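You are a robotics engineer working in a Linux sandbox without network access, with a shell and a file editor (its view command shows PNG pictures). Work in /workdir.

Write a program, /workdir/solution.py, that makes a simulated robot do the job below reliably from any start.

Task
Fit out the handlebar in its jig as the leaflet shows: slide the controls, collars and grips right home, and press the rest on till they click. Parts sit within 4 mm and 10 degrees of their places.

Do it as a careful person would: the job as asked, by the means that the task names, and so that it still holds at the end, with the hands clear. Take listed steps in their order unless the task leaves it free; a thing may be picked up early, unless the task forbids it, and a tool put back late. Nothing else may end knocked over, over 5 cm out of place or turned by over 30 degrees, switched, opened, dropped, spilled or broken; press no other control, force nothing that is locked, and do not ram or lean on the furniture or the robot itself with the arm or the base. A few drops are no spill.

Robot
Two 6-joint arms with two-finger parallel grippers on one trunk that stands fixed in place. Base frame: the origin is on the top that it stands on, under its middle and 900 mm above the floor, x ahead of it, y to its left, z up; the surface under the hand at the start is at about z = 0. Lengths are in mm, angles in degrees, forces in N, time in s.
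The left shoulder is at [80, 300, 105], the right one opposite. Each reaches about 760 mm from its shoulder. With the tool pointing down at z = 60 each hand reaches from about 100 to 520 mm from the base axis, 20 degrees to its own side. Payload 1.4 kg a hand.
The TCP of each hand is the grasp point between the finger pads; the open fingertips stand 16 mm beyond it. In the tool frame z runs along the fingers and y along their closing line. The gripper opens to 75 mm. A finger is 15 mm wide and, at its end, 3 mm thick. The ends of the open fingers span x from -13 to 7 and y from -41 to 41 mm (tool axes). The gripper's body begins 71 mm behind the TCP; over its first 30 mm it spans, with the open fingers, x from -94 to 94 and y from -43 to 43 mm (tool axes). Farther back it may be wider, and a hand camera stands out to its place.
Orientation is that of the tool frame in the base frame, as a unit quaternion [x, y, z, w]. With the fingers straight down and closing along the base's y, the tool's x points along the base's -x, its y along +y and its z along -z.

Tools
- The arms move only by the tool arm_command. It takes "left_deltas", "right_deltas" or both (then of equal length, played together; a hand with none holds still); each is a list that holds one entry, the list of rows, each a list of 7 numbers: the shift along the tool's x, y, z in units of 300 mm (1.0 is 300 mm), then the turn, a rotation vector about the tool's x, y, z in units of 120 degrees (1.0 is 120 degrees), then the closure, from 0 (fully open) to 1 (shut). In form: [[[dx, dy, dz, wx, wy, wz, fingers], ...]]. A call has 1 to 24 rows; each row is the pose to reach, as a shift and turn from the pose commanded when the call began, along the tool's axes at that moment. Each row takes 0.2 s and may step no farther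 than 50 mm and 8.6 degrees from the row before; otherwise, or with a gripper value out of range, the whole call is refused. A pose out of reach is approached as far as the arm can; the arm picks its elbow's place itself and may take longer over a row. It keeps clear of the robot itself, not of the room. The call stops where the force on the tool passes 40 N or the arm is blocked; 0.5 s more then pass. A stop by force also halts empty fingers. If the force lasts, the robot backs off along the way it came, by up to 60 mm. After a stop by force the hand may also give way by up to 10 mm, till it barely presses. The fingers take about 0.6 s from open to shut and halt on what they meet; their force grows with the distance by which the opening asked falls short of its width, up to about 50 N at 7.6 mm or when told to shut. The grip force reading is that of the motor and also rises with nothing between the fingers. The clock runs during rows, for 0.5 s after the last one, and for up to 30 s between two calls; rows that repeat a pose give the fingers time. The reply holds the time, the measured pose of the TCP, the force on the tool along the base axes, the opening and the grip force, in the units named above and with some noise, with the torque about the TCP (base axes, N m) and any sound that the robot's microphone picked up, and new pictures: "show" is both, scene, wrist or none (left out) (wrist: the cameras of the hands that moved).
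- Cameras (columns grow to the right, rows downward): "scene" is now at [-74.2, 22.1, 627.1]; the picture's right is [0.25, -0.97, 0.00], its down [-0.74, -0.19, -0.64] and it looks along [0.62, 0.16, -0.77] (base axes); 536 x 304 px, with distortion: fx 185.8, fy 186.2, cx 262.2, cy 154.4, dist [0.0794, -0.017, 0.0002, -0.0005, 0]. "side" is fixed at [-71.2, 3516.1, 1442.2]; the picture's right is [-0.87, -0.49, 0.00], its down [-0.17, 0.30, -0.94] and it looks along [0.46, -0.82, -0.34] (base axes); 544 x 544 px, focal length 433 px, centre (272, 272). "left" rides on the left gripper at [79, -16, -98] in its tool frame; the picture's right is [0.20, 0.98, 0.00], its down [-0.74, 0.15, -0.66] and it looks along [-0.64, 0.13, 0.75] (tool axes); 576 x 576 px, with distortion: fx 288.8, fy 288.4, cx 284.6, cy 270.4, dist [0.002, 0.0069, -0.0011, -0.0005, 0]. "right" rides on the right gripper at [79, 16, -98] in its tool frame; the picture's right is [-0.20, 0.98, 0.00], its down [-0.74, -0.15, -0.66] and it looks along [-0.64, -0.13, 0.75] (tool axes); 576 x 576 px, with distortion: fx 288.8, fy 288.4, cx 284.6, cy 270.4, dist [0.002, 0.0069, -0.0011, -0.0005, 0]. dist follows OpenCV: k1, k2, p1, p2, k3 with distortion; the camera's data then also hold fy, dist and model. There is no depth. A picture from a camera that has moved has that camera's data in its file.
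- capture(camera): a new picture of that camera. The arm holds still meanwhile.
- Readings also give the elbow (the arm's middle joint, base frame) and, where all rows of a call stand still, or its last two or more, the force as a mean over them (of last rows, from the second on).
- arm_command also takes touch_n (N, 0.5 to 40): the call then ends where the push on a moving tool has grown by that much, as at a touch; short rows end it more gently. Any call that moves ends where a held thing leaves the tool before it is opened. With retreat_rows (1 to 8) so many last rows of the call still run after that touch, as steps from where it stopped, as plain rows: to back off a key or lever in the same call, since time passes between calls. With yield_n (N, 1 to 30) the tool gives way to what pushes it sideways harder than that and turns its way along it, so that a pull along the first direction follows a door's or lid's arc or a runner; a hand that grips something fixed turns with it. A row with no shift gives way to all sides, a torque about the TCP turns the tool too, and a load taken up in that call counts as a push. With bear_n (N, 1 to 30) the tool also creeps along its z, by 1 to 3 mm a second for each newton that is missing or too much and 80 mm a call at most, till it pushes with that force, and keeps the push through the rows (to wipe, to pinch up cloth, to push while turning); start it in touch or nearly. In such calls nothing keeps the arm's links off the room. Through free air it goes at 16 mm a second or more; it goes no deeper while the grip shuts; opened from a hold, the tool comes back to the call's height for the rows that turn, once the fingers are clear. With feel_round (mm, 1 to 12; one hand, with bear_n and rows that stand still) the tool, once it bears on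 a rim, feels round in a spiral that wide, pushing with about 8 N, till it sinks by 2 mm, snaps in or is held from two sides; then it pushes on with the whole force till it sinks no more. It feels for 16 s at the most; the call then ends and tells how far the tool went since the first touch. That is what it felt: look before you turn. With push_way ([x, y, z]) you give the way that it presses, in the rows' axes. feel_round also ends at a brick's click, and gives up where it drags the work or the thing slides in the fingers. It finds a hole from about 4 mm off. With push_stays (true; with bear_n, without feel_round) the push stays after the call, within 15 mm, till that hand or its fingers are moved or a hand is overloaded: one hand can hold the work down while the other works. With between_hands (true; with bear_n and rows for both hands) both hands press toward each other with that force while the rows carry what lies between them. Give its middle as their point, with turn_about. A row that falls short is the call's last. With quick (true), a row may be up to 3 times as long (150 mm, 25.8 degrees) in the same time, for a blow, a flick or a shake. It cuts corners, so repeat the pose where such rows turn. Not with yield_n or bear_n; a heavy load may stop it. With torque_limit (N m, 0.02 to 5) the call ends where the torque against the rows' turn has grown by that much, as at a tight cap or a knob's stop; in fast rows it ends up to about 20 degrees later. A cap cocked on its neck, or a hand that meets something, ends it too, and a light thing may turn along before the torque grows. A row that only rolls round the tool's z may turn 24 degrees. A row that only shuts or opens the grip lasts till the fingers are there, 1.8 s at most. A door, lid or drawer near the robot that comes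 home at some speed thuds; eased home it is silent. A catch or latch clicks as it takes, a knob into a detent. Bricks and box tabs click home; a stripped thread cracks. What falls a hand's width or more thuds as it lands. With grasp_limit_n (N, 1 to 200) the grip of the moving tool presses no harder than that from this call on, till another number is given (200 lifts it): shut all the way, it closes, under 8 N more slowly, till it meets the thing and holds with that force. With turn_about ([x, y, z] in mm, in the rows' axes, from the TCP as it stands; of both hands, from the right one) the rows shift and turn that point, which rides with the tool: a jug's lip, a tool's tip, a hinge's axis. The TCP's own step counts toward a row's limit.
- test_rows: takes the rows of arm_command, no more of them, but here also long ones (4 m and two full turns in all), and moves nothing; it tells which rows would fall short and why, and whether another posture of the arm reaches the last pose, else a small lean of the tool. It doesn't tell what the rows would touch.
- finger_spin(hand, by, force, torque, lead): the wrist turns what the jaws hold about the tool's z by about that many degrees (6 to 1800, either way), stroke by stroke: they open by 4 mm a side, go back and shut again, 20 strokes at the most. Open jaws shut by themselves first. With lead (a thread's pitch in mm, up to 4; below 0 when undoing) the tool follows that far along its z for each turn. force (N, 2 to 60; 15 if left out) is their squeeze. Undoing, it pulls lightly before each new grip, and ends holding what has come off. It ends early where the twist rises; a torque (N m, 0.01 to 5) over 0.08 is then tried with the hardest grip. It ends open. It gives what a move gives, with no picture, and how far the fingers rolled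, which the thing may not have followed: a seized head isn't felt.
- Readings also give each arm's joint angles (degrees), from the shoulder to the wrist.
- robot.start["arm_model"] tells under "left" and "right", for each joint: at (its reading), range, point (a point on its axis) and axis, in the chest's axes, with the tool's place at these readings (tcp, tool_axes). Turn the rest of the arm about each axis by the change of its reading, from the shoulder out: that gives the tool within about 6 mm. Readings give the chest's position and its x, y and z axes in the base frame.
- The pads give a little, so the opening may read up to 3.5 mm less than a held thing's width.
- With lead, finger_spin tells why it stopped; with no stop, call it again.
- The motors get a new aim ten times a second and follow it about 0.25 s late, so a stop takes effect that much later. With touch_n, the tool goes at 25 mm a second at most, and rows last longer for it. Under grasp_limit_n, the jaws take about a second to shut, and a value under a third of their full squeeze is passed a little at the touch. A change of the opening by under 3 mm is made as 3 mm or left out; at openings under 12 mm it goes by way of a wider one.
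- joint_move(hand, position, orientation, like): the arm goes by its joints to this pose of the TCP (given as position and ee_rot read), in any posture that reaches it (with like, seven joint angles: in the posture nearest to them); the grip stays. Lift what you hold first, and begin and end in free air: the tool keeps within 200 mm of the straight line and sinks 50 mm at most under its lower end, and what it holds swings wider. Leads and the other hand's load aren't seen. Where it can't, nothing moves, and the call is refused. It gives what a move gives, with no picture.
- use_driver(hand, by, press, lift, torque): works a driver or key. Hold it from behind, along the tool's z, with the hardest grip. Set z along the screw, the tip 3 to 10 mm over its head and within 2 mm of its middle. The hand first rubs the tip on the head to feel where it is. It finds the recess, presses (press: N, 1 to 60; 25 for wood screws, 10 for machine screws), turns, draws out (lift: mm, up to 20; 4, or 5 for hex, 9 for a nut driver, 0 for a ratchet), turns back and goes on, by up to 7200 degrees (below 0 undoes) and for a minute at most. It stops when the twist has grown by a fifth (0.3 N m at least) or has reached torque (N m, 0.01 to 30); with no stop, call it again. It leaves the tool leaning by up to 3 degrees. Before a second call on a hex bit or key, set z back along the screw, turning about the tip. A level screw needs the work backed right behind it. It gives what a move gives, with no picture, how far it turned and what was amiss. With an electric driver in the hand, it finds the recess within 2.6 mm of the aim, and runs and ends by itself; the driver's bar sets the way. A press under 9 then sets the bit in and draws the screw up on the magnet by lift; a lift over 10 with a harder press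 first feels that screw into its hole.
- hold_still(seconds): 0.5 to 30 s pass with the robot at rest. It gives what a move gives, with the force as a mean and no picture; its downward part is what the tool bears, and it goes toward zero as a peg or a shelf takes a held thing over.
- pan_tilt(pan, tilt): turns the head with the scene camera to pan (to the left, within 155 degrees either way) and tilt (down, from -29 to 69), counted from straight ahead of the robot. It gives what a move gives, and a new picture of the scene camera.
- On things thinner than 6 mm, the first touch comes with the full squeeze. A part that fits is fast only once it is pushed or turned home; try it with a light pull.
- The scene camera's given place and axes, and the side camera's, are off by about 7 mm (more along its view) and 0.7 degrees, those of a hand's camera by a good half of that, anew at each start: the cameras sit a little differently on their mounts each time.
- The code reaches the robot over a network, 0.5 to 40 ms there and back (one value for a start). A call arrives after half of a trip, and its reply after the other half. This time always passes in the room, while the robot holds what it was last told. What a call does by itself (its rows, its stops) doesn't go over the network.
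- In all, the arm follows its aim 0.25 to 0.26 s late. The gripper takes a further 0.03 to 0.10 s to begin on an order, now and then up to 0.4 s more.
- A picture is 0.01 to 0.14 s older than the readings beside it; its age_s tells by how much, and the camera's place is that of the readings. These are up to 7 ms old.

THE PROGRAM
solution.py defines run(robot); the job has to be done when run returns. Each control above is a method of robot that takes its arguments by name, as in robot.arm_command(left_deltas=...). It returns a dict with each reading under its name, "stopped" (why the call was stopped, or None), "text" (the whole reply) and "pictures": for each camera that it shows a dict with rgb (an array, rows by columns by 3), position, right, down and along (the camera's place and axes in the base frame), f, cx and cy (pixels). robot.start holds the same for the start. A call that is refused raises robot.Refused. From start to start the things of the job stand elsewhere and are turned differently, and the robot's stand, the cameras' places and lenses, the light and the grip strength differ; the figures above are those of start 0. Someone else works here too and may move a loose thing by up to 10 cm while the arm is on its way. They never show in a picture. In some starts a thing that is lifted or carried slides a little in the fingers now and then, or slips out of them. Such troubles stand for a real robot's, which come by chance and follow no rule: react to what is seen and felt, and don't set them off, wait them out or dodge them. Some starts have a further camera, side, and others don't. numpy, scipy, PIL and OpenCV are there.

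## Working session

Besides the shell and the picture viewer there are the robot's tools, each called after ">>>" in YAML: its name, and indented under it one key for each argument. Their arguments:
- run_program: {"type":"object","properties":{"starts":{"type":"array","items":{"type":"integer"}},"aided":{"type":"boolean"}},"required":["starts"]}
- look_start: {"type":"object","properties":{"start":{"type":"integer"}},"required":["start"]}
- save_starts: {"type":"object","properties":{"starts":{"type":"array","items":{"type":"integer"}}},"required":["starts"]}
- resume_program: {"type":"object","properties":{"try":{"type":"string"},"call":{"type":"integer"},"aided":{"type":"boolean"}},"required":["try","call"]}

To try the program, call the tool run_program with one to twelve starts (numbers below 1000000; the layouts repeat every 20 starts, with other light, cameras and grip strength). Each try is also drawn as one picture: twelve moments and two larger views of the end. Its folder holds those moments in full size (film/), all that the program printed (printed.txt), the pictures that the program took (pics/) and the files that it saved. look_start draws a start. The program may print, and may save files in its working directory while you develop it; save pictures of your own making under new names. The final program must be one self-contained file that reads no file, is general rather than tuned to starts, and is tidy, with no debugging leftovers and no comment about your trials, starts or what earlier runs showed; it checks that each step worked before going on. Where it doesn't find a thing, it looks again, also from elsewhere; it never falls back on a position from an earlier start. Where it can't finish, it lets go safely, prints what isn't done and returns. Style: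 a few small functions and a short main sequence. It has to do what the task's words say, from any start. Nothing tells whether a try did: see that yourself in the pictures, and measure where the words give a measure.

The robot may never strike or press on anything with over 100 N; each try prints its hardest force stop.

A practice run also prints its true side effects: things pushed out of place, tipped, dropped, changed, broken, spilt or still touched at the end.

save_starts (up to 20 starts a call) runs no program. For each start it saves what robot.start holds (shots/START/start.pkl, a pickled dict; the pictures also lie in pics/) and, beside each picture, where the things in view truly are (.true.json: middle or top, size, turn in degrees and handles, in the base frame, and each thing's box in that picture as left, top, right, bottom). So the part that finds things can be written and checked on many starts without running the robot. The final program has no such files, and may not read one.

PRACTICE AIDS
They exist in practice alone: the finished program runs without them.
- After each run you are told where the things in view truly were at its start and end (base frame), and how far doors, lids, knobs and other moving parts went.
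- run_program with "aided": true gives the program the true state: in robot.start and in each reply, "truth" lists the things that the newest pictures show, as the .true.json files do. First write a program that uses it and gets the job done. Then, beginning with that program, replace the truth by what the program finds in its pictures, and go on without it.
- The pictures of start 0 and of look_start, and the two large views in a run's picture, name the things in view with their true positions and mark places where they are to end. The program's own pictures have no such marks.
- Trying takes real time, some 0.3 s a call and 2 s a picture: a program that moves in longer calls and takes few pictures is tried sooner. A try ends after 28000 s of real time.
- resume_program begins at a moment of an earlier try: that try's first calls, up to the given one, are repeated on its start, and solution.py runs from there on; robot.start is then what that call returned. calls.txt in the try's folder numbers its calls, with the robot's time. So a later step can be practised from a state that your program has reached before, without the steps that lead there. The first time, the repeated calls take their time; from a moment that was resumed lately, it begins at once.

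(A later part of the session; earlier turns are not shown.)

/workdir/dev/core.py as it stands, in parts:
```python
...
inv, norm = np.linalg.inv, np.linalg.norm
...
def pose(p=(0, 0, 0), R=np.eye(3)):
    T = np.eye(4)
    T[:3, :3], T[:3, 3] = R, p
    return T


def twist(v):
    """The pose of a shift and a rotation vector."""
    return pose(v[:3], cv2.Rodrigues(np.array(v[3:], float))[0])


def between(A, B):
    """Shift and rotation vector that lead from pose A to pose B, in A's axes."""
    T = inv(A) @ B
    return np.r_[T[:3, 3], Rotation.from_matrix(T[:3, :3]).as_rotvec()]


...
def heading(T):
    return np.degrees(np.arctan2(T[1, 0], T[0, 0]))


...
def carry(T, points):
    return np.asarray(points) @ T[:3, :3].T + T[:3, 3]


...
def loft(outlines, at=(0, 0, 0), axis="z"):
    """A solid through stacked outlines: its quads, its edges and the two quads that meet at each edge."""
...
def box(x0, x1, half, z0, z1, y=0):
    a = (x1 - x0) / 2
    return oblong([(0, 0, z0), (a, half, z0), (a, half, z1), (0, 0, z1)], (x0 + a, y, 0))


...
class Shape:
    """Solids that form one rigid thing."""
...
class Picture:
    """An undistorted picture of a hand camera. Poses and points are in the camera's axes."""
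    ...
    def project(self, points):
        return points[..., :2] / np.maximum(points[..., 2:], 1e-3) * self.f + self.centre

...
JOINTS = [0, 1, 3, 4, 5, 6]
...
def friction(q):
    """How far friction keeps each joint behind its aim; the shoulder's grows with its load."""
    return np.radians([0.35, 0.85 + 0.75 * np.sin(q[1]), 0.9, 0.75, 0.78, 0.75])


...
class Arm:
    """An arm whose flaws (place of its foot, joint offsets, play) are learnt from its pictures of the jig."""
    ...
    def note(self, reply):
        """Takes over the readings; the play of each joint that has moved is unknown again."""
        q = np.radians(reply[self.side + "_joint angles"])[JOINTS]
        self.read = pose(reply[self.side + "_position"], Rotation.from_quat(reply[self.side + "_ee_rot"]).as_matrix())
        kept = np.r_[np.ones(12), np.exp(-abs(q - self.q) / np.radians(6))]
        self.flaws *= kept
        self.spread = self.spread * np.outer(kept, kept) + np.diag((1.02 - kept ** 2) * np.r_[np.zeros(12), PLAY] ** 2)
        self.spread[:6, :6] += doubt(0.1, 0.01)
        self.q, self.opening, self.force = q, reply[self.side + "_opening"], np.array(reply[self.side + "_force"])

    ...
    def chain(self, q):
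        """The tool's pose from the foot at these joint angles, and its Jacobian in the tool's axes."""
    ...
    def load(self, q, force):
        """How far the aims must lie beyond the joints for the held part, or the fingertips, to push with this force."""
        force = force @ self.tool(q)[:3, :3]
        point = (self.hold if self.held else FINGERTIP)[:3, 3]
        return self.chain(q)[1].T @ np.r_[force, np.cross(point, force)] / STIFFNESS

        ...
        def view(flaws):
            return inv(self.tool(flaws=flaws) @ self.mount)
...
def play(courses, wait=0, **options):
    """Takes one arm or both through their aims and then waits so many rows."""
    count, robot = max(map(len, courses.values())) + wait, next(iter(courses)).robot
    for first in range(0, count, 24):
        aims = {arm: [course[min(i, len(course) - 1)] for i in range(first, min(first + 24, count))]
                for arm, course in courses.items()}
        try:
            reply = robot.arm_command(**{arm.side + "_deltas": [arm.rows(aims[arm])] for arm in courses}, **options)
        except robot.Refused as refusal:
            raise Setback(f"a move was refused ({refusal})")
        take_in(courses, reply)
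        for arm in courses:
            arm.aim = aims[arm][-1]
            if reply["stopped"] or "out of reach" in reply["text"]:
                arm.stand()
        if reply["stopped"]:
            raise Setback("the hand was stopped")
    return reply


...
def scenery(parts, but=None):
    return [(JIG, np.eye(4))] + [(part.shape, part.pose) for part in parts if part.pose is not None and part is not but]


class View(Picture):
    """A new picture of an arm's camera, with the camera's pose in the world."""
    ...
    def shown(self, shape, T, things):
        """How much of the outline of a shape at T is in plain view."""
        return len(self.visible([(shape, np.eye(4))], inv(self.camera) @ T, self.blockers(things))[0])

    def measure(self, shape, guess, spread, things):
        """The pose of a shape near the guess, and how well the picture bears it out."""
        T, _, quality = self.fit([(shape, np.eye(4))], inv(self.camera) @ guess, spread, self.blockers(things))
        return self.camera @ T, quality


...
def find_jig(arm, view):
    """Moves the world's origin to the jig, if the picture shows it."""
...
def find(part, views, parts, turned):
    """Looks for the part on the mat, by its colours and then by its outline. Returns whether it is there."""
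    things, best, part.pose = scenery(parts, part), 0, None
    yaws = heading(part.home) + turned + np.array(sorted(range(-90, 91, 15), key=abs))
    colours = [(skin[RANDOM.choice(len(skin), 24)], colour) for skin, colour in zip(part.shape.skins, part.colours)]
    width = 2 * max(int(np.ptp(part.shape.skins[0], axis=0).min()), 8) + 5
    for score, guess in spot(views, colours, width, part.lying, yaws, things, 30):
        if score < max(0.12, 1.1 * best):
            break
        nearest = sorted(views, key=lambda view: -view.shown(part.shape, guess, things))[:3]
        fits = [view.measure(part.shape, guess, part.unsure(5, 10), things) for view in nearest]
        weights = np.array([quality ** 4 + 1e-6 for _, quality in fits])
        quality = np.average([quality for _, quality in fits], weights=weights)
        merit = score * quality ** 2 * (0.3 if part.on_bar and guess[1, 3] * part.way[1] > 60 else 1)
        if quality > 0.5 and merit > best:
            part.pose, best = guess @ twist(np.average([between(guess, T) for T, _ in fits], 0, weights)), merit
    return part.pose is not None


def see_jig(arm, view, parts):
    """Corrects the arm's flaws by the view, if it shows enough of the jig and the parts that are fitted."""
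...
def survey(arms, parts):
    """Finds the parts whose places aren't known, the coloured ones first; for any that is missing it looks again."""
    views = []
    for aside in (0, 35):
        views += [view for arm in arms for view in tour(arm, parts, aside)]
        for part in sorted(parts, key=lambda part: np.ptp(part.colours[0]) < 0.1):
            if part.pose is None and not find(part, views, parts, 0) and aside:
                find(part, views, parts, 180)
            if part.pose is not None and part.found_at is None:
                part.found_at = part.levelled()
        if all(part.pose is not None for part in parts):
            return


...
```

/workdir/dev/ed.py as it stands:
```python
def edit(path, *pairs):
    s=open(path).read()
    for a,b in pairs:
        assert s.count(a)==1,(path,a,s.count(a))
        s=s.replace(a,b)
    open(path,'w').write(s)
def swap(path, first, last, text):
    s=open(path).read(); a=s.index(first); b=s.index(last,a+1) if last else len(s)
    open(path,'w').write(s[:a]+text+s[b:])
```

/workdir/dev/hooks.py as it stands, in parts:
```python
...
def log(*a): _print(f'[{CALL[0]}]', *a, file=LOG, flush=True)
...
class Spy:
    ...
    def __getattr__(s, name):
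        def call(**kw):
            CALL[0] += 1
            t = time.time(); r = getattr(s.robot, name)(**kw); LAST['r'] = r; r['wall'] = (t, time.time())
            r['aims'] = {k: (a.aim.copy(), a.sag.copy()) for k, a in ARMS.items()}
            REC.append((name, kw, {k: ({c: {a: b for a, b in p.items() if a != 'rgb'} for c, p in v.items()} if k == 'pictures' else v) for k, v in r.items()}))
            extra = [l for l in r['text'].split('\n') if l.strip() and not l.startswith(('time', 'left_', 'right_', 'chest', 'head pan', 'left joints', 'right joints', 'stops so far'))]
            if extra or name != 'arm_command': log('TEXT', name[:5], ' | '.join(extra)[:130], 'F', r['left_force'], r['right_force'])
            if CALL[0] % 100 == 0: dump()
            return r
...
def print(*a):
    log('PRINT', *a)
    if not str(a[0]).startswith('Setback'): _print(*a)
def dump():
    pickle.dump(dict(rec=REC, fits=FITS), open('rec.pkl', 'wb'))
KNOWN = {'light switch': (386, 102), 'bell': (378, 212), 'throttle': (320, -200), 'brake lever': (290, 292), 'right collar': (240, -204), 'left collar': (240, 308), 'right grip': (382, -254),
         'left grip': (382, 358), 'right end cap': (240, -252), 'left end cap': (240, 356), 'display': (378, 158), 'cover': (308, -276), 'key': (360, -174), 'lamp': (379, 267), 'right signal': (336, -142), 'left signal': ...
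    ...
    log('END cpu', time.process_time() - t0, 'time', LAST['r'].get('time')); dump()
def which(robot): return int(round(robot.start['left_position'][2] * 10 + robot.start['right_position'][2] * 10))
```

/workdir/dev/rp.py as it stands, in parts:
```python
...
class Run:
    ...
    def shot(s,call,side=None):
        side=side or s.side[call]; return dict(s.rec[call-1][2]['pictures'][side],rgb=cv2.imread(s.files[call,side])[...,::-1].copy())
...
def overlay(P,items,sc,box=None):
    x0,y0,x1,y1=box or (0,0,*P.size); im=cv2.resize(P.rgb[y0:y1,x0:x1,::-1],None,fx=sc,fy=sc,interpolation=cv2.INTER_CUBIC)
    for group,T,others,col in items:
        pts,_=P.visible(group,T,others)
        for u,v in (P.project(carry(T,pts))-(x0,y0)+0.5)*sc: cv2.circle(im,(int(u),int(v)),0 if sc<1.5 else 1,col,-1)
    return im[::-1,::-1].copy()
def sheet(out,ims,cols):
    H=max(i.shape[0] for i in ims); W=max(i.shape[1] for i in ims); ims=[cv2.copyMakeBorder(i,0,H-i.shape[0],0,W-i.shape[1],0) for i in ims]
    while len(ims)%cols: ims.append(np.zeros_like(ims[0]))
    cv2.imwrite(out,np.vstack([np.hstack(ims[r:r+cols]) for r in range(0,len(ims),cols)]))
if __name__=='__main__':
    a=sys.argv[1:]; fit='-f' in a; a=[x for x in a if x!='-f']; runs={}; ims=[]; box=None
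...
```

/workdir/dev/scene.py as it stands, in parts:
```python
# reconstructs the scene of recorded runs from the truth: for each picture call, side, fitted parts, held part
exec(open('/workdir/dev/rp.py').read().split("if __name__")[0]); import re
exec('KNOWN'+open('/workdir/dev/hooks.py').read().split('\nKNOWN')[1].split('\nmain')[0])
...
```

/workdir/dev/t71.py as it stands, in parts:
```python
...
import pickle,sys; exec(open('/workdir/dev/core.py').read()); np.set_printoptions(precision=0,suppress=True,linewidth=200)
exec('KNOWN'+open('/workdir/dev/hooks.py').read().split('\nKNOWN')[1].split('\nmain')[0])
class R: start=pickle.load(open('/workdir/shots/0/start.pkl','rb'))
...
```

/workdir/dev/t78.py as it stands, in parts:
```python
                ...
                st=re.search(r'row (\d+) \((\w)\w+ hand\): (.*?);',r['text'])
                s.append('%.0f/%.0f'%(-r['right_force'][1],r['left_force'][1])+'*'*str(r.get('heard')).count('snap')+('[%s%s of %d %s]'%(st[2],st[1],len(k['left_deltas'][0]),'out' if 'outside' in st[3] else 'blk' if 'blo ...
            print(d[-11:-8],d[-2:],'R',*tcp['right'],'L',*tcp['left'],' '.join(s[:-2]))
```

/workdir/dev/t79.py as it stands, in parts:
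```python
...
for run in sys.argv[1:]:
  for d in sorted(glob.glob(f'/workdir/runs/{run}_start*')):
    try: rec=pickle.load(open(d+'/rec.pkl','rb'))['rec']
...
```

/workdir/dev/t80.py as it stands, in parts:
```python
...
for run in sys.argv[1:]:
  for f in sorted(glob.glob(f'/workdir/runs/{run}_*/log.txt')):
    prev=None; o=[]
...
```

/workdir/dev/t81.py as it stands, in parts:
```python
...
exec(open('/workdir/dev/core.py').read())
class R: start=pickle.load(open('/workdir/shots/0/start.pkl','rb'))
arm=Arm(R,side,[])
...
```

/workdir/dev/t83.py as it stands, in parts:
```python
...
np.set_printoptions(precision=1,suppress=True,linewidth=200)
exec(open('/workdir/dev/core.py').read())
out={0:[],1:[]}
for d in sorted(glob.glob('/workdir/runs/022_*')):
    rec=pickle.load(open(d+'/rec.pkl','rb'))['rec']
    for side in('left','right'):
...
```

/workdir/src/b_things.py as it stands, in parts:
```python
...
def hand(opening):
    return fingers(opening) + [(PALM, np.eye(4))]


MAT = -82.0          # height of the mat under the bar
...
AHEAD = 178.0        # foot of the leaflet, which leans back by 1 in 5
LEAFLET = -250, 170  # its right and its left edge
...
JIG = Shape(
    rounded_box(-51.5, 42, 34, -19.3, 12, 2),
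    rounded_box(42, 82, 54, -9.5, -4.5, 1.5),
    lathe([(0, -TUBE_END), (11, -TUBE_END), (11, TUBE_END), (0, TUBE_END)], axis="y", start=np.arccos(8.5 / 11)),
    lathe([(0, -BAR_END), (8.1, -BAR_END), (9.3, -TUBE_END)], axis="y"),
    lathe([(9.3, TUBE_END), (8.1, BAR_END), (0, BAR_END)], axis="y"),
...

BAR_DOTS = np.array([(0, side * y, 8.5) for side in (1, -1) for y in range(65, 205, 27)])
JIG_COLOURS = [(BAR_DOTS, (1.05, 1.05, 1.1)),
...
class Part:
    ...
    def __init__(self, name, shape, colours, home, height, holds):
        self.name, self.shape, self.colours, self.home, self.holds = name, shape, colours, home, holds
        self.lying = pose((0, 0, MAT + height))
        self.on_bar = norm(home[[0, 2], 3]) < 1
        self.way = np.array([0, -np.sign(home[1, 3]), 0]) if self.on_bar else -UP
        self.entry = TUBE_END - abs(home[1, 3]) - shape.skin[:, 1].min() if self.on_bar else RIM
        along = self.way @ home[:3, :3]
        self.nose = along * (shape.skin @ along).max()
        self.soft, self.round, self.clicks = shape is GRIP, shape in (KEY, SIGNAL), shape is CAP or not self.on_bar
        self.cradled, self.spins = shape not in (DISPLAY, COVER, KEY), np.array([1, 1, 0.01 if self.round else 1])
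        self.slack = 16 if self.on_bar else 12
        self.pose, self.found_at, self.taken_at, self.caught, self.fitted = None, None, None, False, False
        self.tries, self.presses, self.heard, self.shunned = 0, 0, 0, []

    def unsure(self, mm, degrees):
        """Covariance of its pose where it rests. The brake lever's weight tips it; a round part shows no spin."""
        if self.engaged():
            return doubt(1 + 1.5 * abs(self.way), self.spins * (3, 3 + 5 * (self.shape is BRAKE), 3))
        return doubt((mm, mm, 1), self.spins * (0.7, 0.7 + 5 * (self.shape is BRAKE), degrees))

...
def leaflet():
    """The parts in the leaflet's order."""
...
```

View /tmp/a.png

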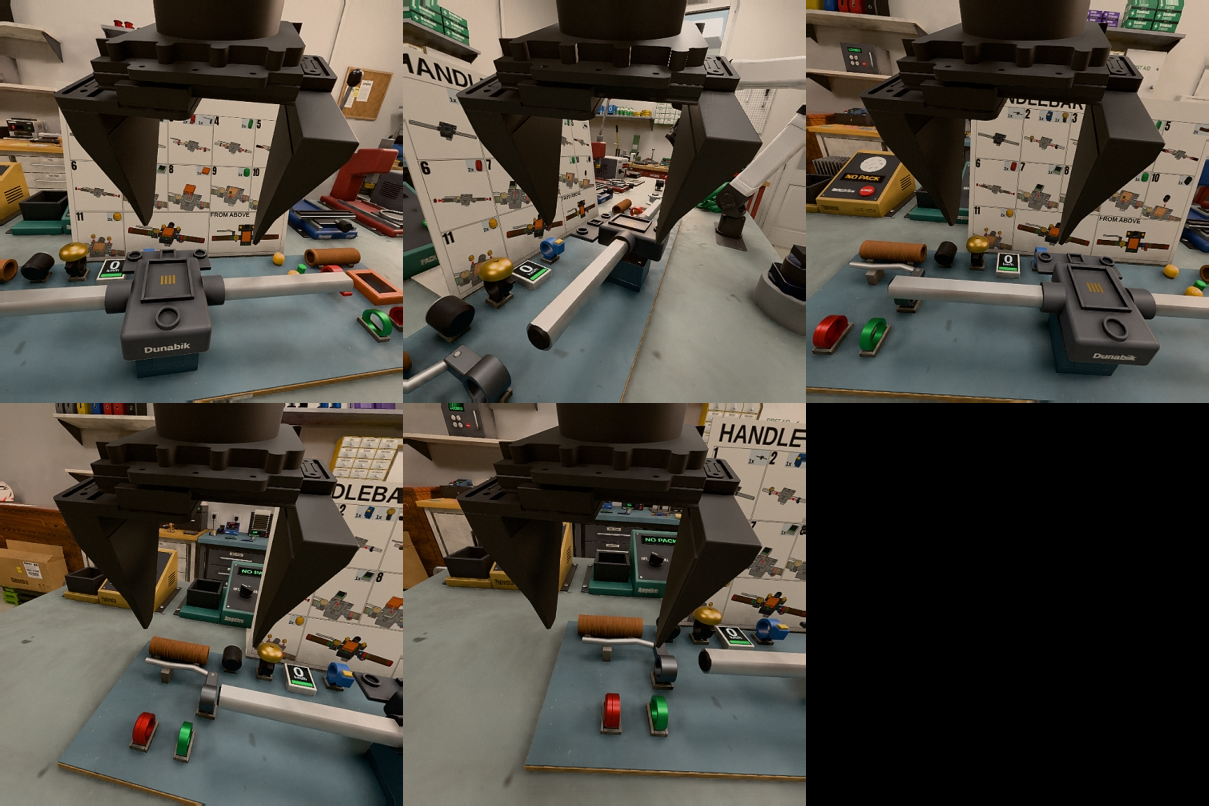

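```bash
cd /workdir && export OMP_NUM_THREADS=1 OPENBLAS_NUM_THREADS=1; cat > dev/t84.py <<'EOF'
# offline replay of a recorded survey; prints candidates:  t84.py run seed names...
import sys,time,pickle,glob,json; args=sys.argv[1:]; sys.argv=['x']; exec(open('/workdir/dev/rp.py').read().split("if __name__")[0]); np.set_printoptions(precision=1)
exec('KNOWN'+open('/workdir/dev/hooks.py').read().split('\nKNOWN')[1].split('\nmain')[0])
def start_of(name):
    n=int(name.split('start')[1]); st=dict(pickle.load(open(f'/workdir/shots/{n%20}/start.pkl','rb'))); d=f'/workdir/runs/{name}/pics/000_'
    st['pictures']={}
    for s in ('left','right'):
        j=json.load(open(d+s+'.json')); j['rgb']=cv2.imread(d+s+'.png')[...,::-1].copy(); st['pictures'][s]=j
    return st
def replay(name,seed):
    global play,RANDOM
    RANDOM=np.random.default_rng(seed); R=Run(name)
    class robot: start=start_of(name)
    for s in ('left','right'):
        c=min(c for c in R.side if R.side[c]==s); p=R.shot(c); r=R.rec[c-1][2]
        read=pose(r[s+'_position'],Rotation.from_quat(r[s+'_ee_rot']).as_matrix()); cam=pose(p['position'],np.c_[p['right'],p['down'],p['along']])
        p0=robot.start['pictures'][s]; T=pose(p0['position'],np.c_[p0['right'],p0['down'],p0['along']])@inv(cam)@read
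        robot.start[s+'_position']=T[:3,3]; robot.start[s+'_ee_rot']=Rotation.from_matrix(T[:3,:3]).as_quat()
    arms={s:Arm(robot,s,[]) for s in ('right','left')}; views=[]; qs=[]
    for c in sorted(R.side)[:10]:
        side=R.side[c]; arm=arms[side]
        def play(*a,**k):
            arm.note(R.rec[c-1][2]); return dict(pictures={side:R.shot(c)})
        v=View(arm)
        if not arm.located: find_jig(arm,v)
        if arm.located: see_jig(arm,v,[]); views.append(v); qs.append(QS[-1])
    return views,qs,arms
QS=[]; _learn=Arm.learn
def learn(*a): q=_learn(*a); QS.append(int(100*q)); return q
Arm.learn=learn
def err(p,T=None): return min(((p.pose if T is None else T)[:2,3]-np.subtract(v,(250,70)) for k,v in KNOWN.items() if k==p.name or 'signal' in k and 'signal' in p.name),key=norm)
if __name__=='__main__' and args:
    views,qs,arms=replay(args[0],int(args[1])); parts=leaflet(); print(qs); _spot=spot
    def spot(views,colours,width,lying,yaws,things,count):
        out=_spot(views,colours,width,lying,yaws,things,count)
        if any(a in p.name for a in args[2:]):
            for k,(score,guess) in enumerate(out):
                if k>5 and norm(err(p,guess))>12: continue
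                nearest=sorted(views,key=lambda view:-view.shown(p.shape,guess,things))[:3]
                print('   %d %.2f'%(k,score),err(p,guess),round(heading(guess)),[(views.index(v),v.shown(p.shape,guess,things),round(v.measure(p.shape,guess,p.unsure(5,10),things)[1],2)) for v in nearest])
        return out
    for p in sorted(parts,key=lambda p:np.ptp(p.colours[0])<0.1):
        ok=find(p,views,parts,0)
        if any(a in p.name for a in args[2:]): print(p.name,err(p) if ok else 'MISSING')
EOF
ls shots | tr '\n' ' '; python dev/t84.py 023_start91 0 brake lamp
```

```text
0 1 10 11 12 13 14 15 16 17 18 19 2 3 32 34 38 39 4 40 41 43 44 45 46 47 48 49 5 50 51 6 64 65 66 67 68 69 7 70 71 8 9 [72, 76, 78, 85, 85, 73, 79, 76, 91, 91]
   0 0.42 [  82. -402.] 0 [(1, 130, np.float64(0.26)), (2, 110, np.float64(0.34)), (3, 110, np.float64(0.4))]
   1 0.40 [  82. -382.] 0 [(1, 125, np.float64(0.22)), (4, 114, np.float64(0.22)), (2, 111, np.float64(0.29))]
   2 0.40 [  82. -302.] 0 [(1, 117, np.float64(0.31)), (2, 110, np.float64(0.21)), (3, 108, np.float64(0.22))]
   3 0.39 [  82. -354.] 0 [(1, 124, np.float64(0.29)), (3, 114, np.float64(0.22)), (4, 111, np.float64(0.23))]
   4 0.39 [  86. -422.] 15 [(1, 122, np.float64(0.3)), (0, 120, np.float64(0.42)), (3, 116, np.float64(0.34))]
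   5 0.38 [  82. -334.] 0 [(1, 118, np.float64(0.25)), (3, 116, np.float64(0.25)), (5, 114, np.float64(0.19))]
   22 0.32 [-2.  2.] 0 [(9, 149, np.float64(0.82)), (8, 135, np.float64(0.7)), (6, 86, np.float64(0.68))]
brake lever [-0.8  0.9]
   0 0.37 [-103. -209.] 0 [(0, 28, np.float64(0.32)), (3, 28, np.float64(0.16)), (1, 27, np.float64(0.19))]
   1 0.32 [-111. -213.] -60 [(1, 31, np.float64(0.13)), (0, 28, np.float64(0.35)), (6, 27, np.float64(0.05))]
   2 0.29 [-123. -217.] 15 [(1, 47, np.float64(0.43)), (0, 43, np.float64(0.35)), (3, 34, np.float64(0.37))]
   3 0.28 [-103. -221.] 60 [(3, 41, np.float64(0.38)), (0, 37, np.float64(0.22)), (1, 28, np.float64(0.32))]
   4 0.27 [-123. -217.] 60 [(1, 52, np.float64(0.22)), (0, 47, np.float64(0.38)), (3, 44, np.float64(0.4))]
   5 0.25 [-19.  59.] 0 [(9, 49, np.float64(0.38)), (8, 38, np.float64(0.48)), (7, 33, np.float64(0.48))]
   17 0.19 [ 1. -1.] 75 [(6, 62, np.float64(0.32)), (8, 57, np.float64(0.54)), (5, 51, np.float64(0.28))]
   21 0.19 [5. 3.] 30 [(6, 62, np.float64(0.4)), (8, 59, np.float64(0.72)), (7, 55, np.float64(0.75))]
   24 0.18 [ 1. -5.] -75 [(6, 63, np.float64(0.31)), (8, 55, np.float64(0.46)), (7, 47, np.float64(0.31))]
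lamp [-3.3  0.1]
```

```bash
cd /workdir && export OMP_NUM_THREADS=1 OPENBLAS_NUM_THREADS=1; mkdir -p /tmp/views; cat > dev/t85.py <<'EOF'
# cache survey views
import sys; names=sys.argv[1:]; sys.argv=['x']; exec(open('/workdir/dev/t84.py').read().split("if __name__=='__main__' and")[0])
for n in names:
    try: views,qs,arms=replay(n,0)
    except Exception as e: print(n,'ERR',e); continue
    R=Run(n); cs=sorted(R.side)[:10]
    if len(views)!=10: print(n,len(views)); continue
    pickle.dump([(R.shot(c),v.camera,arms[R.side[c]].mount) for c,v in zip(cs,views)],open(f'/tmp/views/{n}.pkl','wb'))
EOF
L=$(ls runs | grep "^02[023]_\|^019_"); (python dev/t85.py $(echo "$L" | awk 'NR%2') &  python dev/t85.py $(echo "$L" | awk 'NR%2==0'); wait); ls /tmp/views | wc -l
```

```text
48
```

```bash
cd /workdir && export OMP_NUM_THREADS=1 OPENBLAS_NUM_THREADS=1; cat > dev/t86.py <<'EOF'
# rank and margins of true candidates in cached surveys: t86.py half(0/1) "patch code" names...
import sys; half,patch,names=int(sys.argv[1]),sys.argv[2],sys.argv[3:]; sys.argv=['x']; exec(open('/workdir/dev/t84.py').read().split("if __name__=='__main__' and")[0])
def load(f):
    views=[]
    for shot,cam,mount in pickle.load(open(f,'rb')):
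        v=View.__new__(View); Picture.__init__(v,shot); v.camera=cam; v.hand=[(s,inv(mount)@T) for s,T in hand(75)]; views.append(v)
    return views
def known(parts):
    for p in parts: p.pose=pose(np.r_[np.subtract(KNOWN[p.name],(250,70)),0],p.home[:3,:3])@p.lying
N=40; FIT=True
exec(patch); _spot=spot
if names:
  for f in sorted(glob.glob('/tmp/views/*.pkl'))[half::2]:
    views=load(f); line=f[-15:-12]+'_'+f[-6:-4]
    for name in names:
        parts=leaflet(); known(parts); p=next(p for p in parts if name in p.name); got=[]
        order=sorted(parts,key=lambda p:np.ptp(p.colours[0])<0.1)
        for o in order[order.index(p):]: o.pose=None
        def spot(views,colours,width,lying,yaws,things,count):
            got.extend([things,_spot(views,colours,width,lying,yaws,things,N)]); return []
        find(p,views,parts,0); things,out=got; T=[];F=[]
        for k,(score,guess) in enumerate(out):
            true=norm(err(p,guess))<9 and (p.round or abs((heading(guess)-heading(p.home)+180)%360-180)<=31)
            q=0
            if FIT:
                nearest=sorted(views,key=lambda view:-view.shown(p.shape,guess,things))[:3]
                qs=np.array([v.measure(p.shape,guess,p.unsure(5,10),things)[1] for v in nearest]); q=np.average(qs,weights=qs**4+1e-6)
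            if true: T.append((score*q*q,k,score,q))
            elif norm(err(p,guess))>15: F.append((score*q*q,k,score,q))
        t=max(T,key=lambda t:t[0],default=(0,99,0,0)); b=max(F,key=lambda t:t[0],default=(0,99,0,0))
        line+=' | %s #%d s%.2f q%.2f vs s%.2f q%.2f'%(name,*t[1:],*b[2:])
    print(line,flush=True)
EOF
(python dev/t86.py 0 "" brake lamp > /tmp/o0 & python dev/t86.py 1 "" brake lamp >/tmp/o1; wait); sort /tmp/o0 /tmp/o1 | sed 's/ | brake//; s/ lamp//' | paste - - 
```

```text
019_52 #99 s0.00 q0.00 vs s0.36 q0.45 | #2 s0.32 q0.75 vs s0.21 q0.77	019_53 #99 s0.00 q0.00 vs s0.29 q0.51 | #0 s0.27 q0.78 vs s0.22 q0.98
019_54 #9 s0.34 q0.69 vs s0.39 q0.43 | #99 s0.00 q0.00 vs s0.23 q0.74	019_55 #17 s0.31 q0.75 vs s0.26 q0.78 | #99 s0.00 q0.00 vs s0.19 q0.76
019_56 #5 s0.30 q0.72 vs s0.24 q0.55 | #1 s0.25 q0.69 vs s0.21 q0.60	019_57 #23 s0.29 q0.75 vs s0.31 q0.53 | #0 s0.26 q0.76 vs s0.20 q0.77
019_58 #6 s0.34 q0.84 vs s0.33 q0.51 | #6 s0.28 q0.76 vs s0.36 q0.67	019_59 #34 s0.28 q0.75 vs s0.28 q0.70 | #99 s0.00 q0.00 vs s0.14 q0.74
019_60 #12 s0.32 q0.80 vs s0.37 q0.48 | #8 s0.24 q0.78 vs s0.20 q0.75	019_61 #16 s0.29 q0.73 vs s0.29 q0.51 | #16 s0.22 q0.54 vs s0.40 q0.77
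019_62 #99 s0.00 q0.00 vs s0.41 q0.42 | #0 s0.32 q0.81 vs s0.24 q0.81	019_63 #17 s0.31 q0.78 vs s0.34 q0.47 | #99 s0.00 q0.00 vs s0.14 q0.52
020_39 #99 s0.00 q0.00 vs s0.35 q0.47 | #0 s0.30 q0.73 vs s0.22 q0.69	020_46 #99 s0.00 q0.00 vs s0.28 q0.71 | #99 s0.00 q0.00 vs s0.22 q0.73
020_47 #99 s0.00 q0.00 vs s0.35 q0.44 | #99 s0.00 q0.00 vs s0.17 q0.75	020_50 #99 s0.00 q0.00 vs s0.35 q0.50 | #99 s0.00 q0.00 vs s0.26 q0.77
020_64 #8 s0.33 q0.70 vs s0.36 q0.46 | #0 s0.33 q0.81 vs s0.29 q0.73	020_65 #13 s0.32 q0.71 vs s0.27 q0.45 | #0 s0.38 q0.70 vs s0.27 q0.64
020_66 #14 s0.32 q0.74 vs s0.27 q0.69 | #0 s0.31 q0.81 vs s0.21 q0.82	020_67 #99 s0.00 q0.00 vs s0.30 q0.42 | #99 s0.00 q0.00 vs s0.19 q0.65
020_68 #4 s0.34 q0.76 vs s0.31 q0.46 | #3 s0.23 q0.83 vs s0.26 q0.85	020_69 #19 s0.31 q0.70 vs s0.39 q0.48 | #0 s0.38 q0.65 vs s0.25 q0.72
020_70 #17 s0.29 q0.71 vs s0.29 q0.70 | #2 s0.27 q0.44 vs s0.22 q0.73	020_71 #99 s0.00 q0.00 vs s0.35 q0.42 | #1 s0.21 q0.76 vs s0.15 q0.74
022_72 #99 s0.00 q0.00 vs s0.39 q0.47 | #99 s0.00 q0.00 vs s0.22 q0.85	022_73 #11 s0.33 q0.74 vs s0.35 q0.53 | #99 s0.00 q0.00 vs s0.17 q0.78
022_74 #18 s0.31 q0.74 vs s0.30 q0.70 | #99 s0.00 q0.00 vs s0.23 q0.79	022_75 #4 s0.35 q0.69 vs s0.36 q0.46 | #7 s0.25 q0.77 vs s0.32 q0.67
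022_76 #11 s0.31 q0.71 vs s0.28 q0.74 | #99 s0.00 q0.00 vs s0.25 q0.79	022_77 #18 s0.30 q0.75 vs s0.31 q0.45 | #99 s0.00 q0.00 vs s0.22 q0.75
022_78 #6 s0.34 q0.74 vs s0.28 q0.75 | #0 s0.32 q0.78 vs s0.22 q0.77	022_79 #99 s0.00 q0.00 vs s0.32 q0.46 | #1 s0.26 q0.79 vs s0.22 q0.73
022_80 #4 s0.34 q0.76 vs s0.30 q0.47 | #2 s0.25 q0.80 vs s0.21 q0.78	022_81 #34 s0.29 q0.78 vs s0.38 q0.39 | #25 s0.17 q0.79 vs s0.28 q0.75
022_82 #12 s0.31 q0.74 vs s0.38 q0.42 | #6 s0.19 q0.67 vs s0.14 q0.68	022_83 #8 s0.34 q0.75 vs s0.27 q0.78 | #99 s0.00 q0.00 vs s0.17 q0.73
023_84 #14 s0.33 q0.79 vs s0.36 q0.46 | #0 s0.34 q0.78 vs s0.27 q0.80	023_85 #10 s0.32 q0.75 vs s0.27 q0.58 | #12 s0.23 q0.70 vs s0.33 q0.71
023_86 #7 s0.32 q0.71 vs s0.35 q0.72 | #3 s0.29 q0.72 vs s0.19 q0.73	023_87 #19 s0.28 q0.81 vs s0.30 q0.52 | #2 s0.23 q0.77 vs s0.21 q0.75
023_88 #11 s0.33 q0.71 vs s0.27 q0.73 | #0 s0.38 q0.75 vs s0.21 q0.73	023_89 #24 s0.30 q0.72 vs s0.31 q0.75 | #1 s0.25 q0.71 vs s0.26 q0.78
023_90 #99 s0.00 q0.00 vs s0.38 q0.46 | #19 s0.19 q0.83 vs s0.20 q0.82	023_91 #99 s0.00 q0.00 vs s0.38 q0.55 | #99 s0.00 q0.00 vs s0.18 q0.73
023_92 #13 s0.31 q0.74 vs s0.34 q0.51 | #1 s0.26 q0.67 vs s0.19 q0.91	023_93 #2 s0.34 q0.75 vs s0.29 q0.64 | #8 s0.25 q0.74 vs s0.20 q0.71
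023_94 #99 s0.00 q0.00 vs s0.36 q0.53 | #1 s0.23 q0.82 vs s0.19 q0.81	023_95 #17 s0.32 q0.72 vs s0.29 q0.76 | #99 s0.00 q0.00 vs s0.20 q0.73
```

```bash
cd /workdir && export OMP_NUM_THREADS=1 OPENBLAS_NUM_THREADS=1; python - <<'EOF'
exec(open('/workdir/dev/ed.py').read())
swap('/workdir/dev/t86.py',"        for k,(score,guess) in enumerate(out):","        t=max(T",'''        for k,(score,guess) in enumerate(out):
            nearest=sorted(views,key=lambda view:-view.shown(p.shape,guess,things))[:3]
            fits=[v.measure(p.shape,guess,p.unsure(5,10),things) for v in nearest]; qs=np.array([q for _,q in fits]); q=np.average(qs,weights=qs**4+1e-6)
            P=guess@twist(np.average([between(guess,X) for X,_ in fits],0,qs**4+1e-6)); dy=abs((heading(P)-heading(p.home)+180)%360-180)
            if norm(err(p,P))<7 and (p.round or dy<15): T.append((score*q*q,k,score,q))
            else: F.append((score*q*q,k,score,q,*err(p,P),dy))
''')
edit('/workdir/dev/t86.py',("default=(0,99,0,0))\n        line","default=(0,99,0,0,0,0,0))\n        line"),
("""' | %s #%d s%.2f q%.2f vs s%.2f q%.2f'%(name,*t[1:],*b[2:])""","""' | %s %d %.2f %.2f vs %.2f %.2f %.0f %.0f %.0f'%(name,min([x[1] for x in T if x[3]>.55],default=99),*t[2:],*b[2:])"""))
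EOF
cat > dev/t87.py <<'EOF'
import sys,numpy as np
rows=[l.strip().split(' | ') for f in sys.argv[1:] for l in open(f)]
for k in range(1,len(rows[0])):
    V=np.array([[float(x) for x in r[k].split()[-9:] if x!='vs'] for r in rows]); ratio=V[:,3]*V[:,4]**2/(V[:,1]*V[:,2]**2+1e-6)
    print(rows[0][k].split()[:-9],'rank pct50/90/max',np.percentile(V[:,0],[50,90,100]),'score %.2f min %.2f'%(np.median(V[:,1]),V[:,1].min()),'q %.2f min %.2f'%(np.median(V[:,2]),V[:,2].min()),'ratio pct',np.percentile(ratio,[50,75,90]).round(2),'wins',(ratio>1).sum())
    for i in np.argsort(-ratio)[:5]: print('     ',rows[i][0],rows[i][k])
EOF
(python dev/t86.py 0 "" brake lamp > /tmp/o0 & python dev/t86.py 1 "" brake lamp >/tmp/o1; wait); python dev/t87.py /tmp/o0 /tmp/o1
```

```text
['brake'] rank pct50/90/max [13.  23.6 99. ] score 0.31 min 0.00 q 0.74 min 0.00 ratio pct [0.46 0.5  0.59] wins 1
      023_90 brake 99 0.00 0.00 vs 0.38 0.46 73 -426 1
      023_91 brake 19 0.30 0.72 vs 0.38 0.55 71 -429 4
      020_50 brake 34 0.28 0.69 vs 0.35 0.50 66 -107 3
      020_39 brake 20 0.29 0.66 vs 0.35 0.47 69 -103 4
      023_94 brake 12 0.31 0.74 vs 0.36 0.53 77 -428 3
['lamp'] rank pct50/90/max [ 0.  10.9 24. ] score 0.28 min 0.16 q 0.76 min 0.65 ratio pct [0.38 0.5  0.76] wins 4
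      019_61 lamp 15 0.22 0.79 vs 0.40 0.77 -114 -199 1
      022_81 lamp 19 0.17 0.79 vs 0.28 0.75 -103 -199 2
      023_92 lamp 0 0.26 0.67 vs 0.19 0.91 -139 -193 2
      019_53 lamp 0 0.27 0.78 vs 0.22 0.98 -140 -202 1
      020_67 lamp 24 0.19 0.74 vs 0.19 0.65 -94 -213 85
```

```bash
cd /workdir && export OMP_NUM_THREADS=1 OPENBLAS_NUM_THREADS=1; python - <<'EOF'
import sys; sys.argv=['x','0','']
exec(open('/workdir/dev/t86.py').read())
views=load('/tmp/views/023_start93.pkl'); POST=Shape(box(-30,30,30,MAT,-19))
LEAF=Shape(loft([[(x+3,170,z),(x,170,z),(x,-250,z),(x+3,-250,z)] for x,z in ((178,MAT),(228,MAT+250))]))
ims=[]
for i in (0,1,6,7):
    v=views[i]; T=inv(v.camera); v.rgb=np.uint8(255*(v.rgb/255)**0.7)
    c=v.project(carry(T,[(0,0,-50)]))[0].astype(int); x0,y0=np.clip(c-(140,110),0,(576-280,576-220))
    ims.append(overlay(v,[([(POST,np.eye(4))],T,[(JIG,T)],(0,0,255)),([(LEAF,np.eye(4))],T,[(JIG,T)],(0,255,0))],2,(x0,y0,x0+280,y0+220)))
sheet('/tmp/a.png',ims,2)
EOF
```

```text
(no output)
```

View /tmp/a.png

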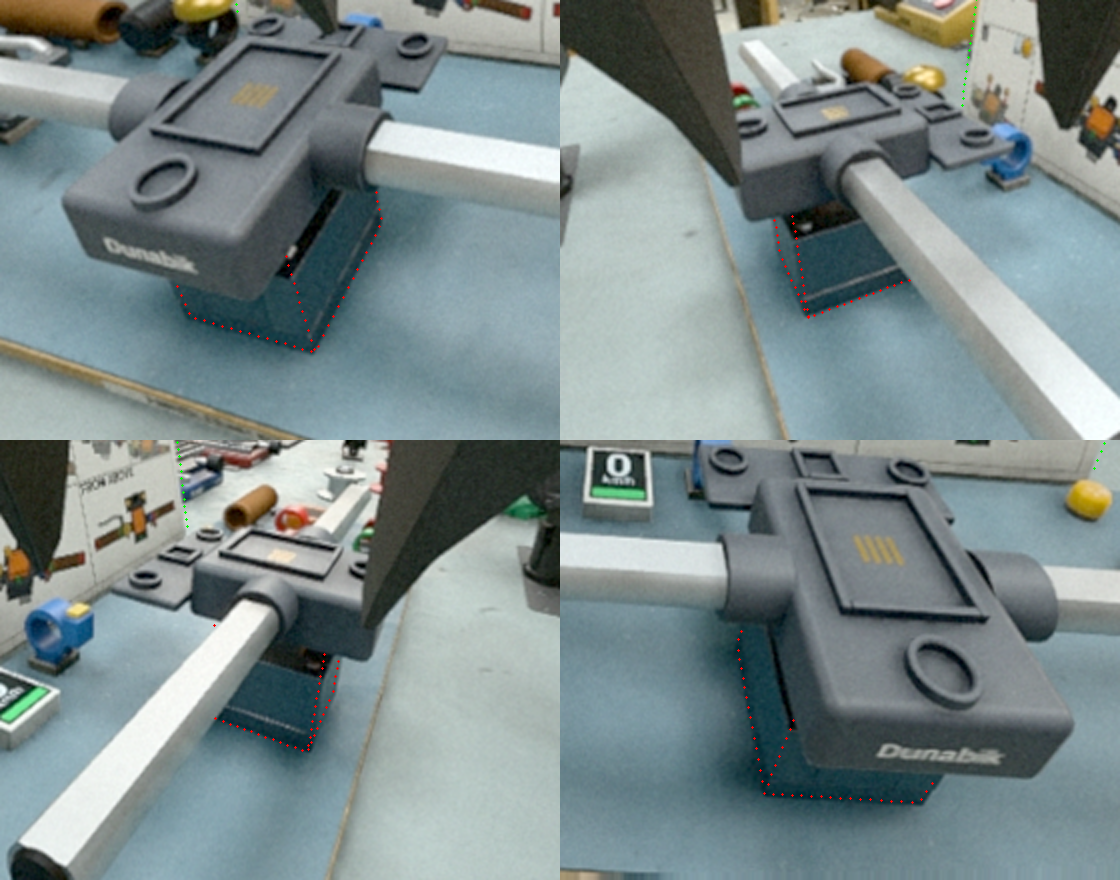

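```bash
cd /workdir && export OMP_NUM_THREADS=1 OPENBLAS_NUM_THREADS=1; P='
BACK=Shape(box(-33,33,33,MAT,-19),loft([[(x+3,170,z),(x,170,z),(x,-250,z),(x+3,-250,z)] for x,z in ((174,MAT),(224,MAT+250))]))
_sc=scenery
def scenery(parts,but=None): return _sc(parts,but)+[(BACK,np.eye(4))]
'; (python dev/t86.py 0 "$P" brake lamp > /tmp/o0 & python dev/t86.py 1 "$P" brake lamp >/tmp/o1; wait); python dev/t87.py /tmp/o0 /tmp/o1
```

```text
['brake'] rank pct50/90/max [ 3.5  8.6 21. ] score 0.32 min 0.28 q 0.74 min 0.65 ratio pct [0.39 0.44 0.49] wins 0
      022_83 brake 2 0.35 0.76 vs 0.26 0.76 -10 -1 4
      020_68 brake 1 0.36 0.74 vs 0.26 0.75 -9 -1 5
      023_91 brake 8 0.31 0.76 vs 0.26 0.69 -10 -1 6
      020_50 brake 8 0.31 0.73 vs 0.30 0.55 69 -110 1
      019_60 brake 7 0.32 0.79 vs 0.35 0.54 56 -7 2
['lamp'] rank pct50/90/max [0. 3. 9.] score 0.28 min 0.17 q 0.77 min 0.67 ratio pct [0.35 0.44 0.47] wins 0
      020_50 lamp 2 0.23 0.75 vs 0.20 0.62 -9 -540 91
      019_59 lamp 3 0.18 0.76 vs 0.18 0.54 -8 -549 89
      020_71 lamp 2 0.17 0.76 vs 0.19 0.51 22 -2 8
      022_81 lamp 7 0.20 0.81 vs 0.20 0.57 -9 -548 84
      019_58 lamp 0 0.36 0.67 vs 0.32 0.50 -9 55 82
```

```bash
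cd /workdir && diff -rq src dev/src_v8; cat > /tmp/e4.py <<'EOF'
exec(open('/workdir/dev/ed.py').read())
edit('src/b_things.py',
('''BAR_DOTS = ''','''BACKDROP = Shape(box(-33, 33, 33, MAT, -19),             # the jig's post and the leaflet
                 loft([[(x + 3, LEAFLET[1], z), (x, LEAFLET[1], z), (x, LEAFLET[0], z), (x + 3, LEAFLET[0], z)]
                       for x, z in ((AHEAD - 4, MAT), (AHEAD + 46, MAT + 250))]))

BAR_DOTS = '''),
('''        self.slack = 16 if self.on_bar else 12
''','''        self.slack, self.grey = 16 if self.on_bar else 12, np.ptp(colours[0]) < 0.1
'''))
edit('src/e_looking.py',
('''    things, best, part.pose = scenery(parts, part), 0, None
''','''    things, best, part.pose = scenery(parts, part) + [(BACKDROP, np.eye(4))] * int(part.grey), 0, None
'''),
('yaws, things, 30)','yaws, things, 40)'))
edit('src/f_job.py',('key=lambda part: np.ptp(part.colours[0]) < 0.1','key=lambda part: part.grey'))
EOF
python /tmp/e4.py; ./mk.sh full
cat > dev/t88.py <<'EOF'
# joint misses after free moves and their size at the tool
import sys,pickle,glob,re; names=sys.argv[1:]; exec(open('/workdir/dev/core.py').read()); np.set_printoptions(precision=1,suppress=True,linewidth=200)
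class R: start=pickle.load(open('/workdir/shots/0/start.pkl','rb'))
arms={s:Arm(R,s,[]) for s in ('left','right')}
for run in names:
  for d in sorted(glob.glob(f'/workdir/runs/{run}_start*')):
    rec=None
    for l in open(d+'/log.txt'):
        m=re.match(r'\[(\d+)\] PRINT Setback: the hand met',l)
        if not m: continue
        rec=rec or pickle.load(open(d+'/rec.pkl','rb'))['rec']; n,k,r=rec[int(m[1])-2]; side='left' if 'left_deltas' in k else 'right'
        if n!='arm_command': continue
        arm=arms[side]; a0,sag=r['aims'][side]; q=np.radians(r[side+'_joint angles'])[JOINTS]; goal=arm.chain(a0)[0]@twist(np.array(k[side+'_deltas'][0][-1][:6])*np.repeat([300,np.radians(120)],3)); a=a0.copy()
        for _ in range(60):
            T,J=arm.chain(a); a=a+np.linalg.solve(J.T@J+np.eye(6)*1e-4,J.T@between(T,goal))*0.3
        miss=a-q-sag; band=1.3*friction(q); miss=miss-np.clip(miss,-band,band); off=between(arm.chain(q)[0],arm.chain(q+miss)[0])
        print(d[-11:-8],d[-2:],m[1],side,'elbow %.0f'%np.degrees(q[2]),np.degrees(miss),'mm %.1f deg %.1f'%(norm(off[:3]),np.degrees(norm(off[3:]))),'F %.0f'%norm(r[side+'_force']))
EOF
export OMP_NUM_THREADS=1 OPENBLAS_NUM_THREADS=1; python dev/t88.py 020 022 023 | head -40
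```

```text
020 39 410 left elbow 110 [ 0.7 -2.3 -3.6  3.   1.9  0. ] mm 24.6 deg 3.6 F 24
020 39 414 left elbow 110 [ 0.8 -3.1 -3.3  2.8  1.3  0. ] mm 24.2 deg 3.9 F 24
020 39 418 left elbow 110 [ 0.6 -3.1 -3.4  3.   1.   0. ] mm 24.3 deg 3.7 F 23
020 39 422 left elbow 111 [ 0.6 -2.9 -3.6  3.2  0.8  0. ] mm 24.2 deg 3.4 F 23
020 39 426 left elbow 111 [ 0.4 -2.8 -3.5  3.2  0.5  0. ] mm 23.5 deg 3.2 F 23
020 39 430 left elbow 111 [ 0.1 -2.8 -3.6  3.1  0.6  0. ] mm 23.4 deg 3.3 F 24
020 64 496 right elbow 46 [0.  0.  0.  2.2 0.  0. ] mm 9.3 deg 2.2 F 2
020 64 500 right elbow 38 [0. 0. 0. 3. 0. 0.] mm 12.9 deg 3.0 F 5
020 64 504 right elbow 31 [0.  0.  0.  3.9 0.  0. ] mm 16.7 deg 3.9 F 2
022 76 496 left elbow 27 [ 0.   4.2 -6.8  2.6  0.   0. ] mm 8.1 deg 0.1 F 2
022 76 503 left elbow 21 [ 0.   2.1 -5.5  2.   0.   0. ] mm 7.3 deg 1.3 F 3
022 79 529 left elbow 28 [ 0.   1.7 -3.1  1.7  0.   0. ] mm 1.3 deg 0.2 F 5
022 80 529 left elbow 28 [ 0.   2.  -4.2  2.2  0.   0. ] mm 1.8 deg 0.0 F 6
022 83 364 right elbow 130 [-0.7 -1.3 -3.8  1.4 -0.3  0. ] mm 25.0 deg 3.7 F 26
022 83 368 right elbow 126 [-1.1 -1.2 -3.4  3.7 -0.3  0. ] mm 19.1 deg 1.4 F 27
022 83 372 right elbow 124 [-0.3 -0.8 -3.7  3.9 -1.9  0. ] mm 21.6 deg 2.0 F 25
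022 83 376 right elbow 120 [-0.6 -1.  -3.5  4.9 -1.   0. ] mm 20.5 deg 1.1 F 25
022 83 380 right elbow 116 [-1.  -0.7 -3.5  5.6 -0.6  0. ] mm 20.4 deg 1.8 F 24
022 83 384 right elbow 112 [-0.7 -1.  -3.2  5.  -0.1  0. ] mm 19.8 deg 1.1 F 24
022 83 388 right elbow 109 [-0.6 -1.2 -3.8  4.4  0.  -0.1] mm 21.6 deg 0.8 F 26
022 83 392 right elbow 105 [-0.6 -0.8 -3.8  4.7  0.  -0.2] mm 20.5 deg 0.4 F 26
023 86 27 right elbow 20 [ 0.   2.1 -3.7  1.9  0.   0. ] mm 2.4 deg 0.3 F 1
023 86 32 right elbow 20 [ 0.2  1.7 -3.8  1.6  0.   0. ] mm 3.6 deg 0.6 F 3
023 86 461 left elbow 118 [0.  0.  0.  2.4 0.  0. ] mm 10.2 deg 2.4 F 6
023 86 522 left elbow 109 [ 0.   4.1  3.4 -5.3  0.   0. ] mm 34.5 deg 2.1 F 28
023 86 527 left elbow 109 [ 0.   3.9  3.6 -6.5  0.2  0. ] mm 34.7 deg 0.9 F 29
023 86 532 left elbow 109 [ 0.   3.7  3.2 -4.3  0.5  0. ] mm 31.8 deg 2.5 F 25
023 86 537 left elbow 109 [-0.2  3.7  3.1 -4.8  0.5  0. ] mm 31.3 deg 2.0 F 25
```

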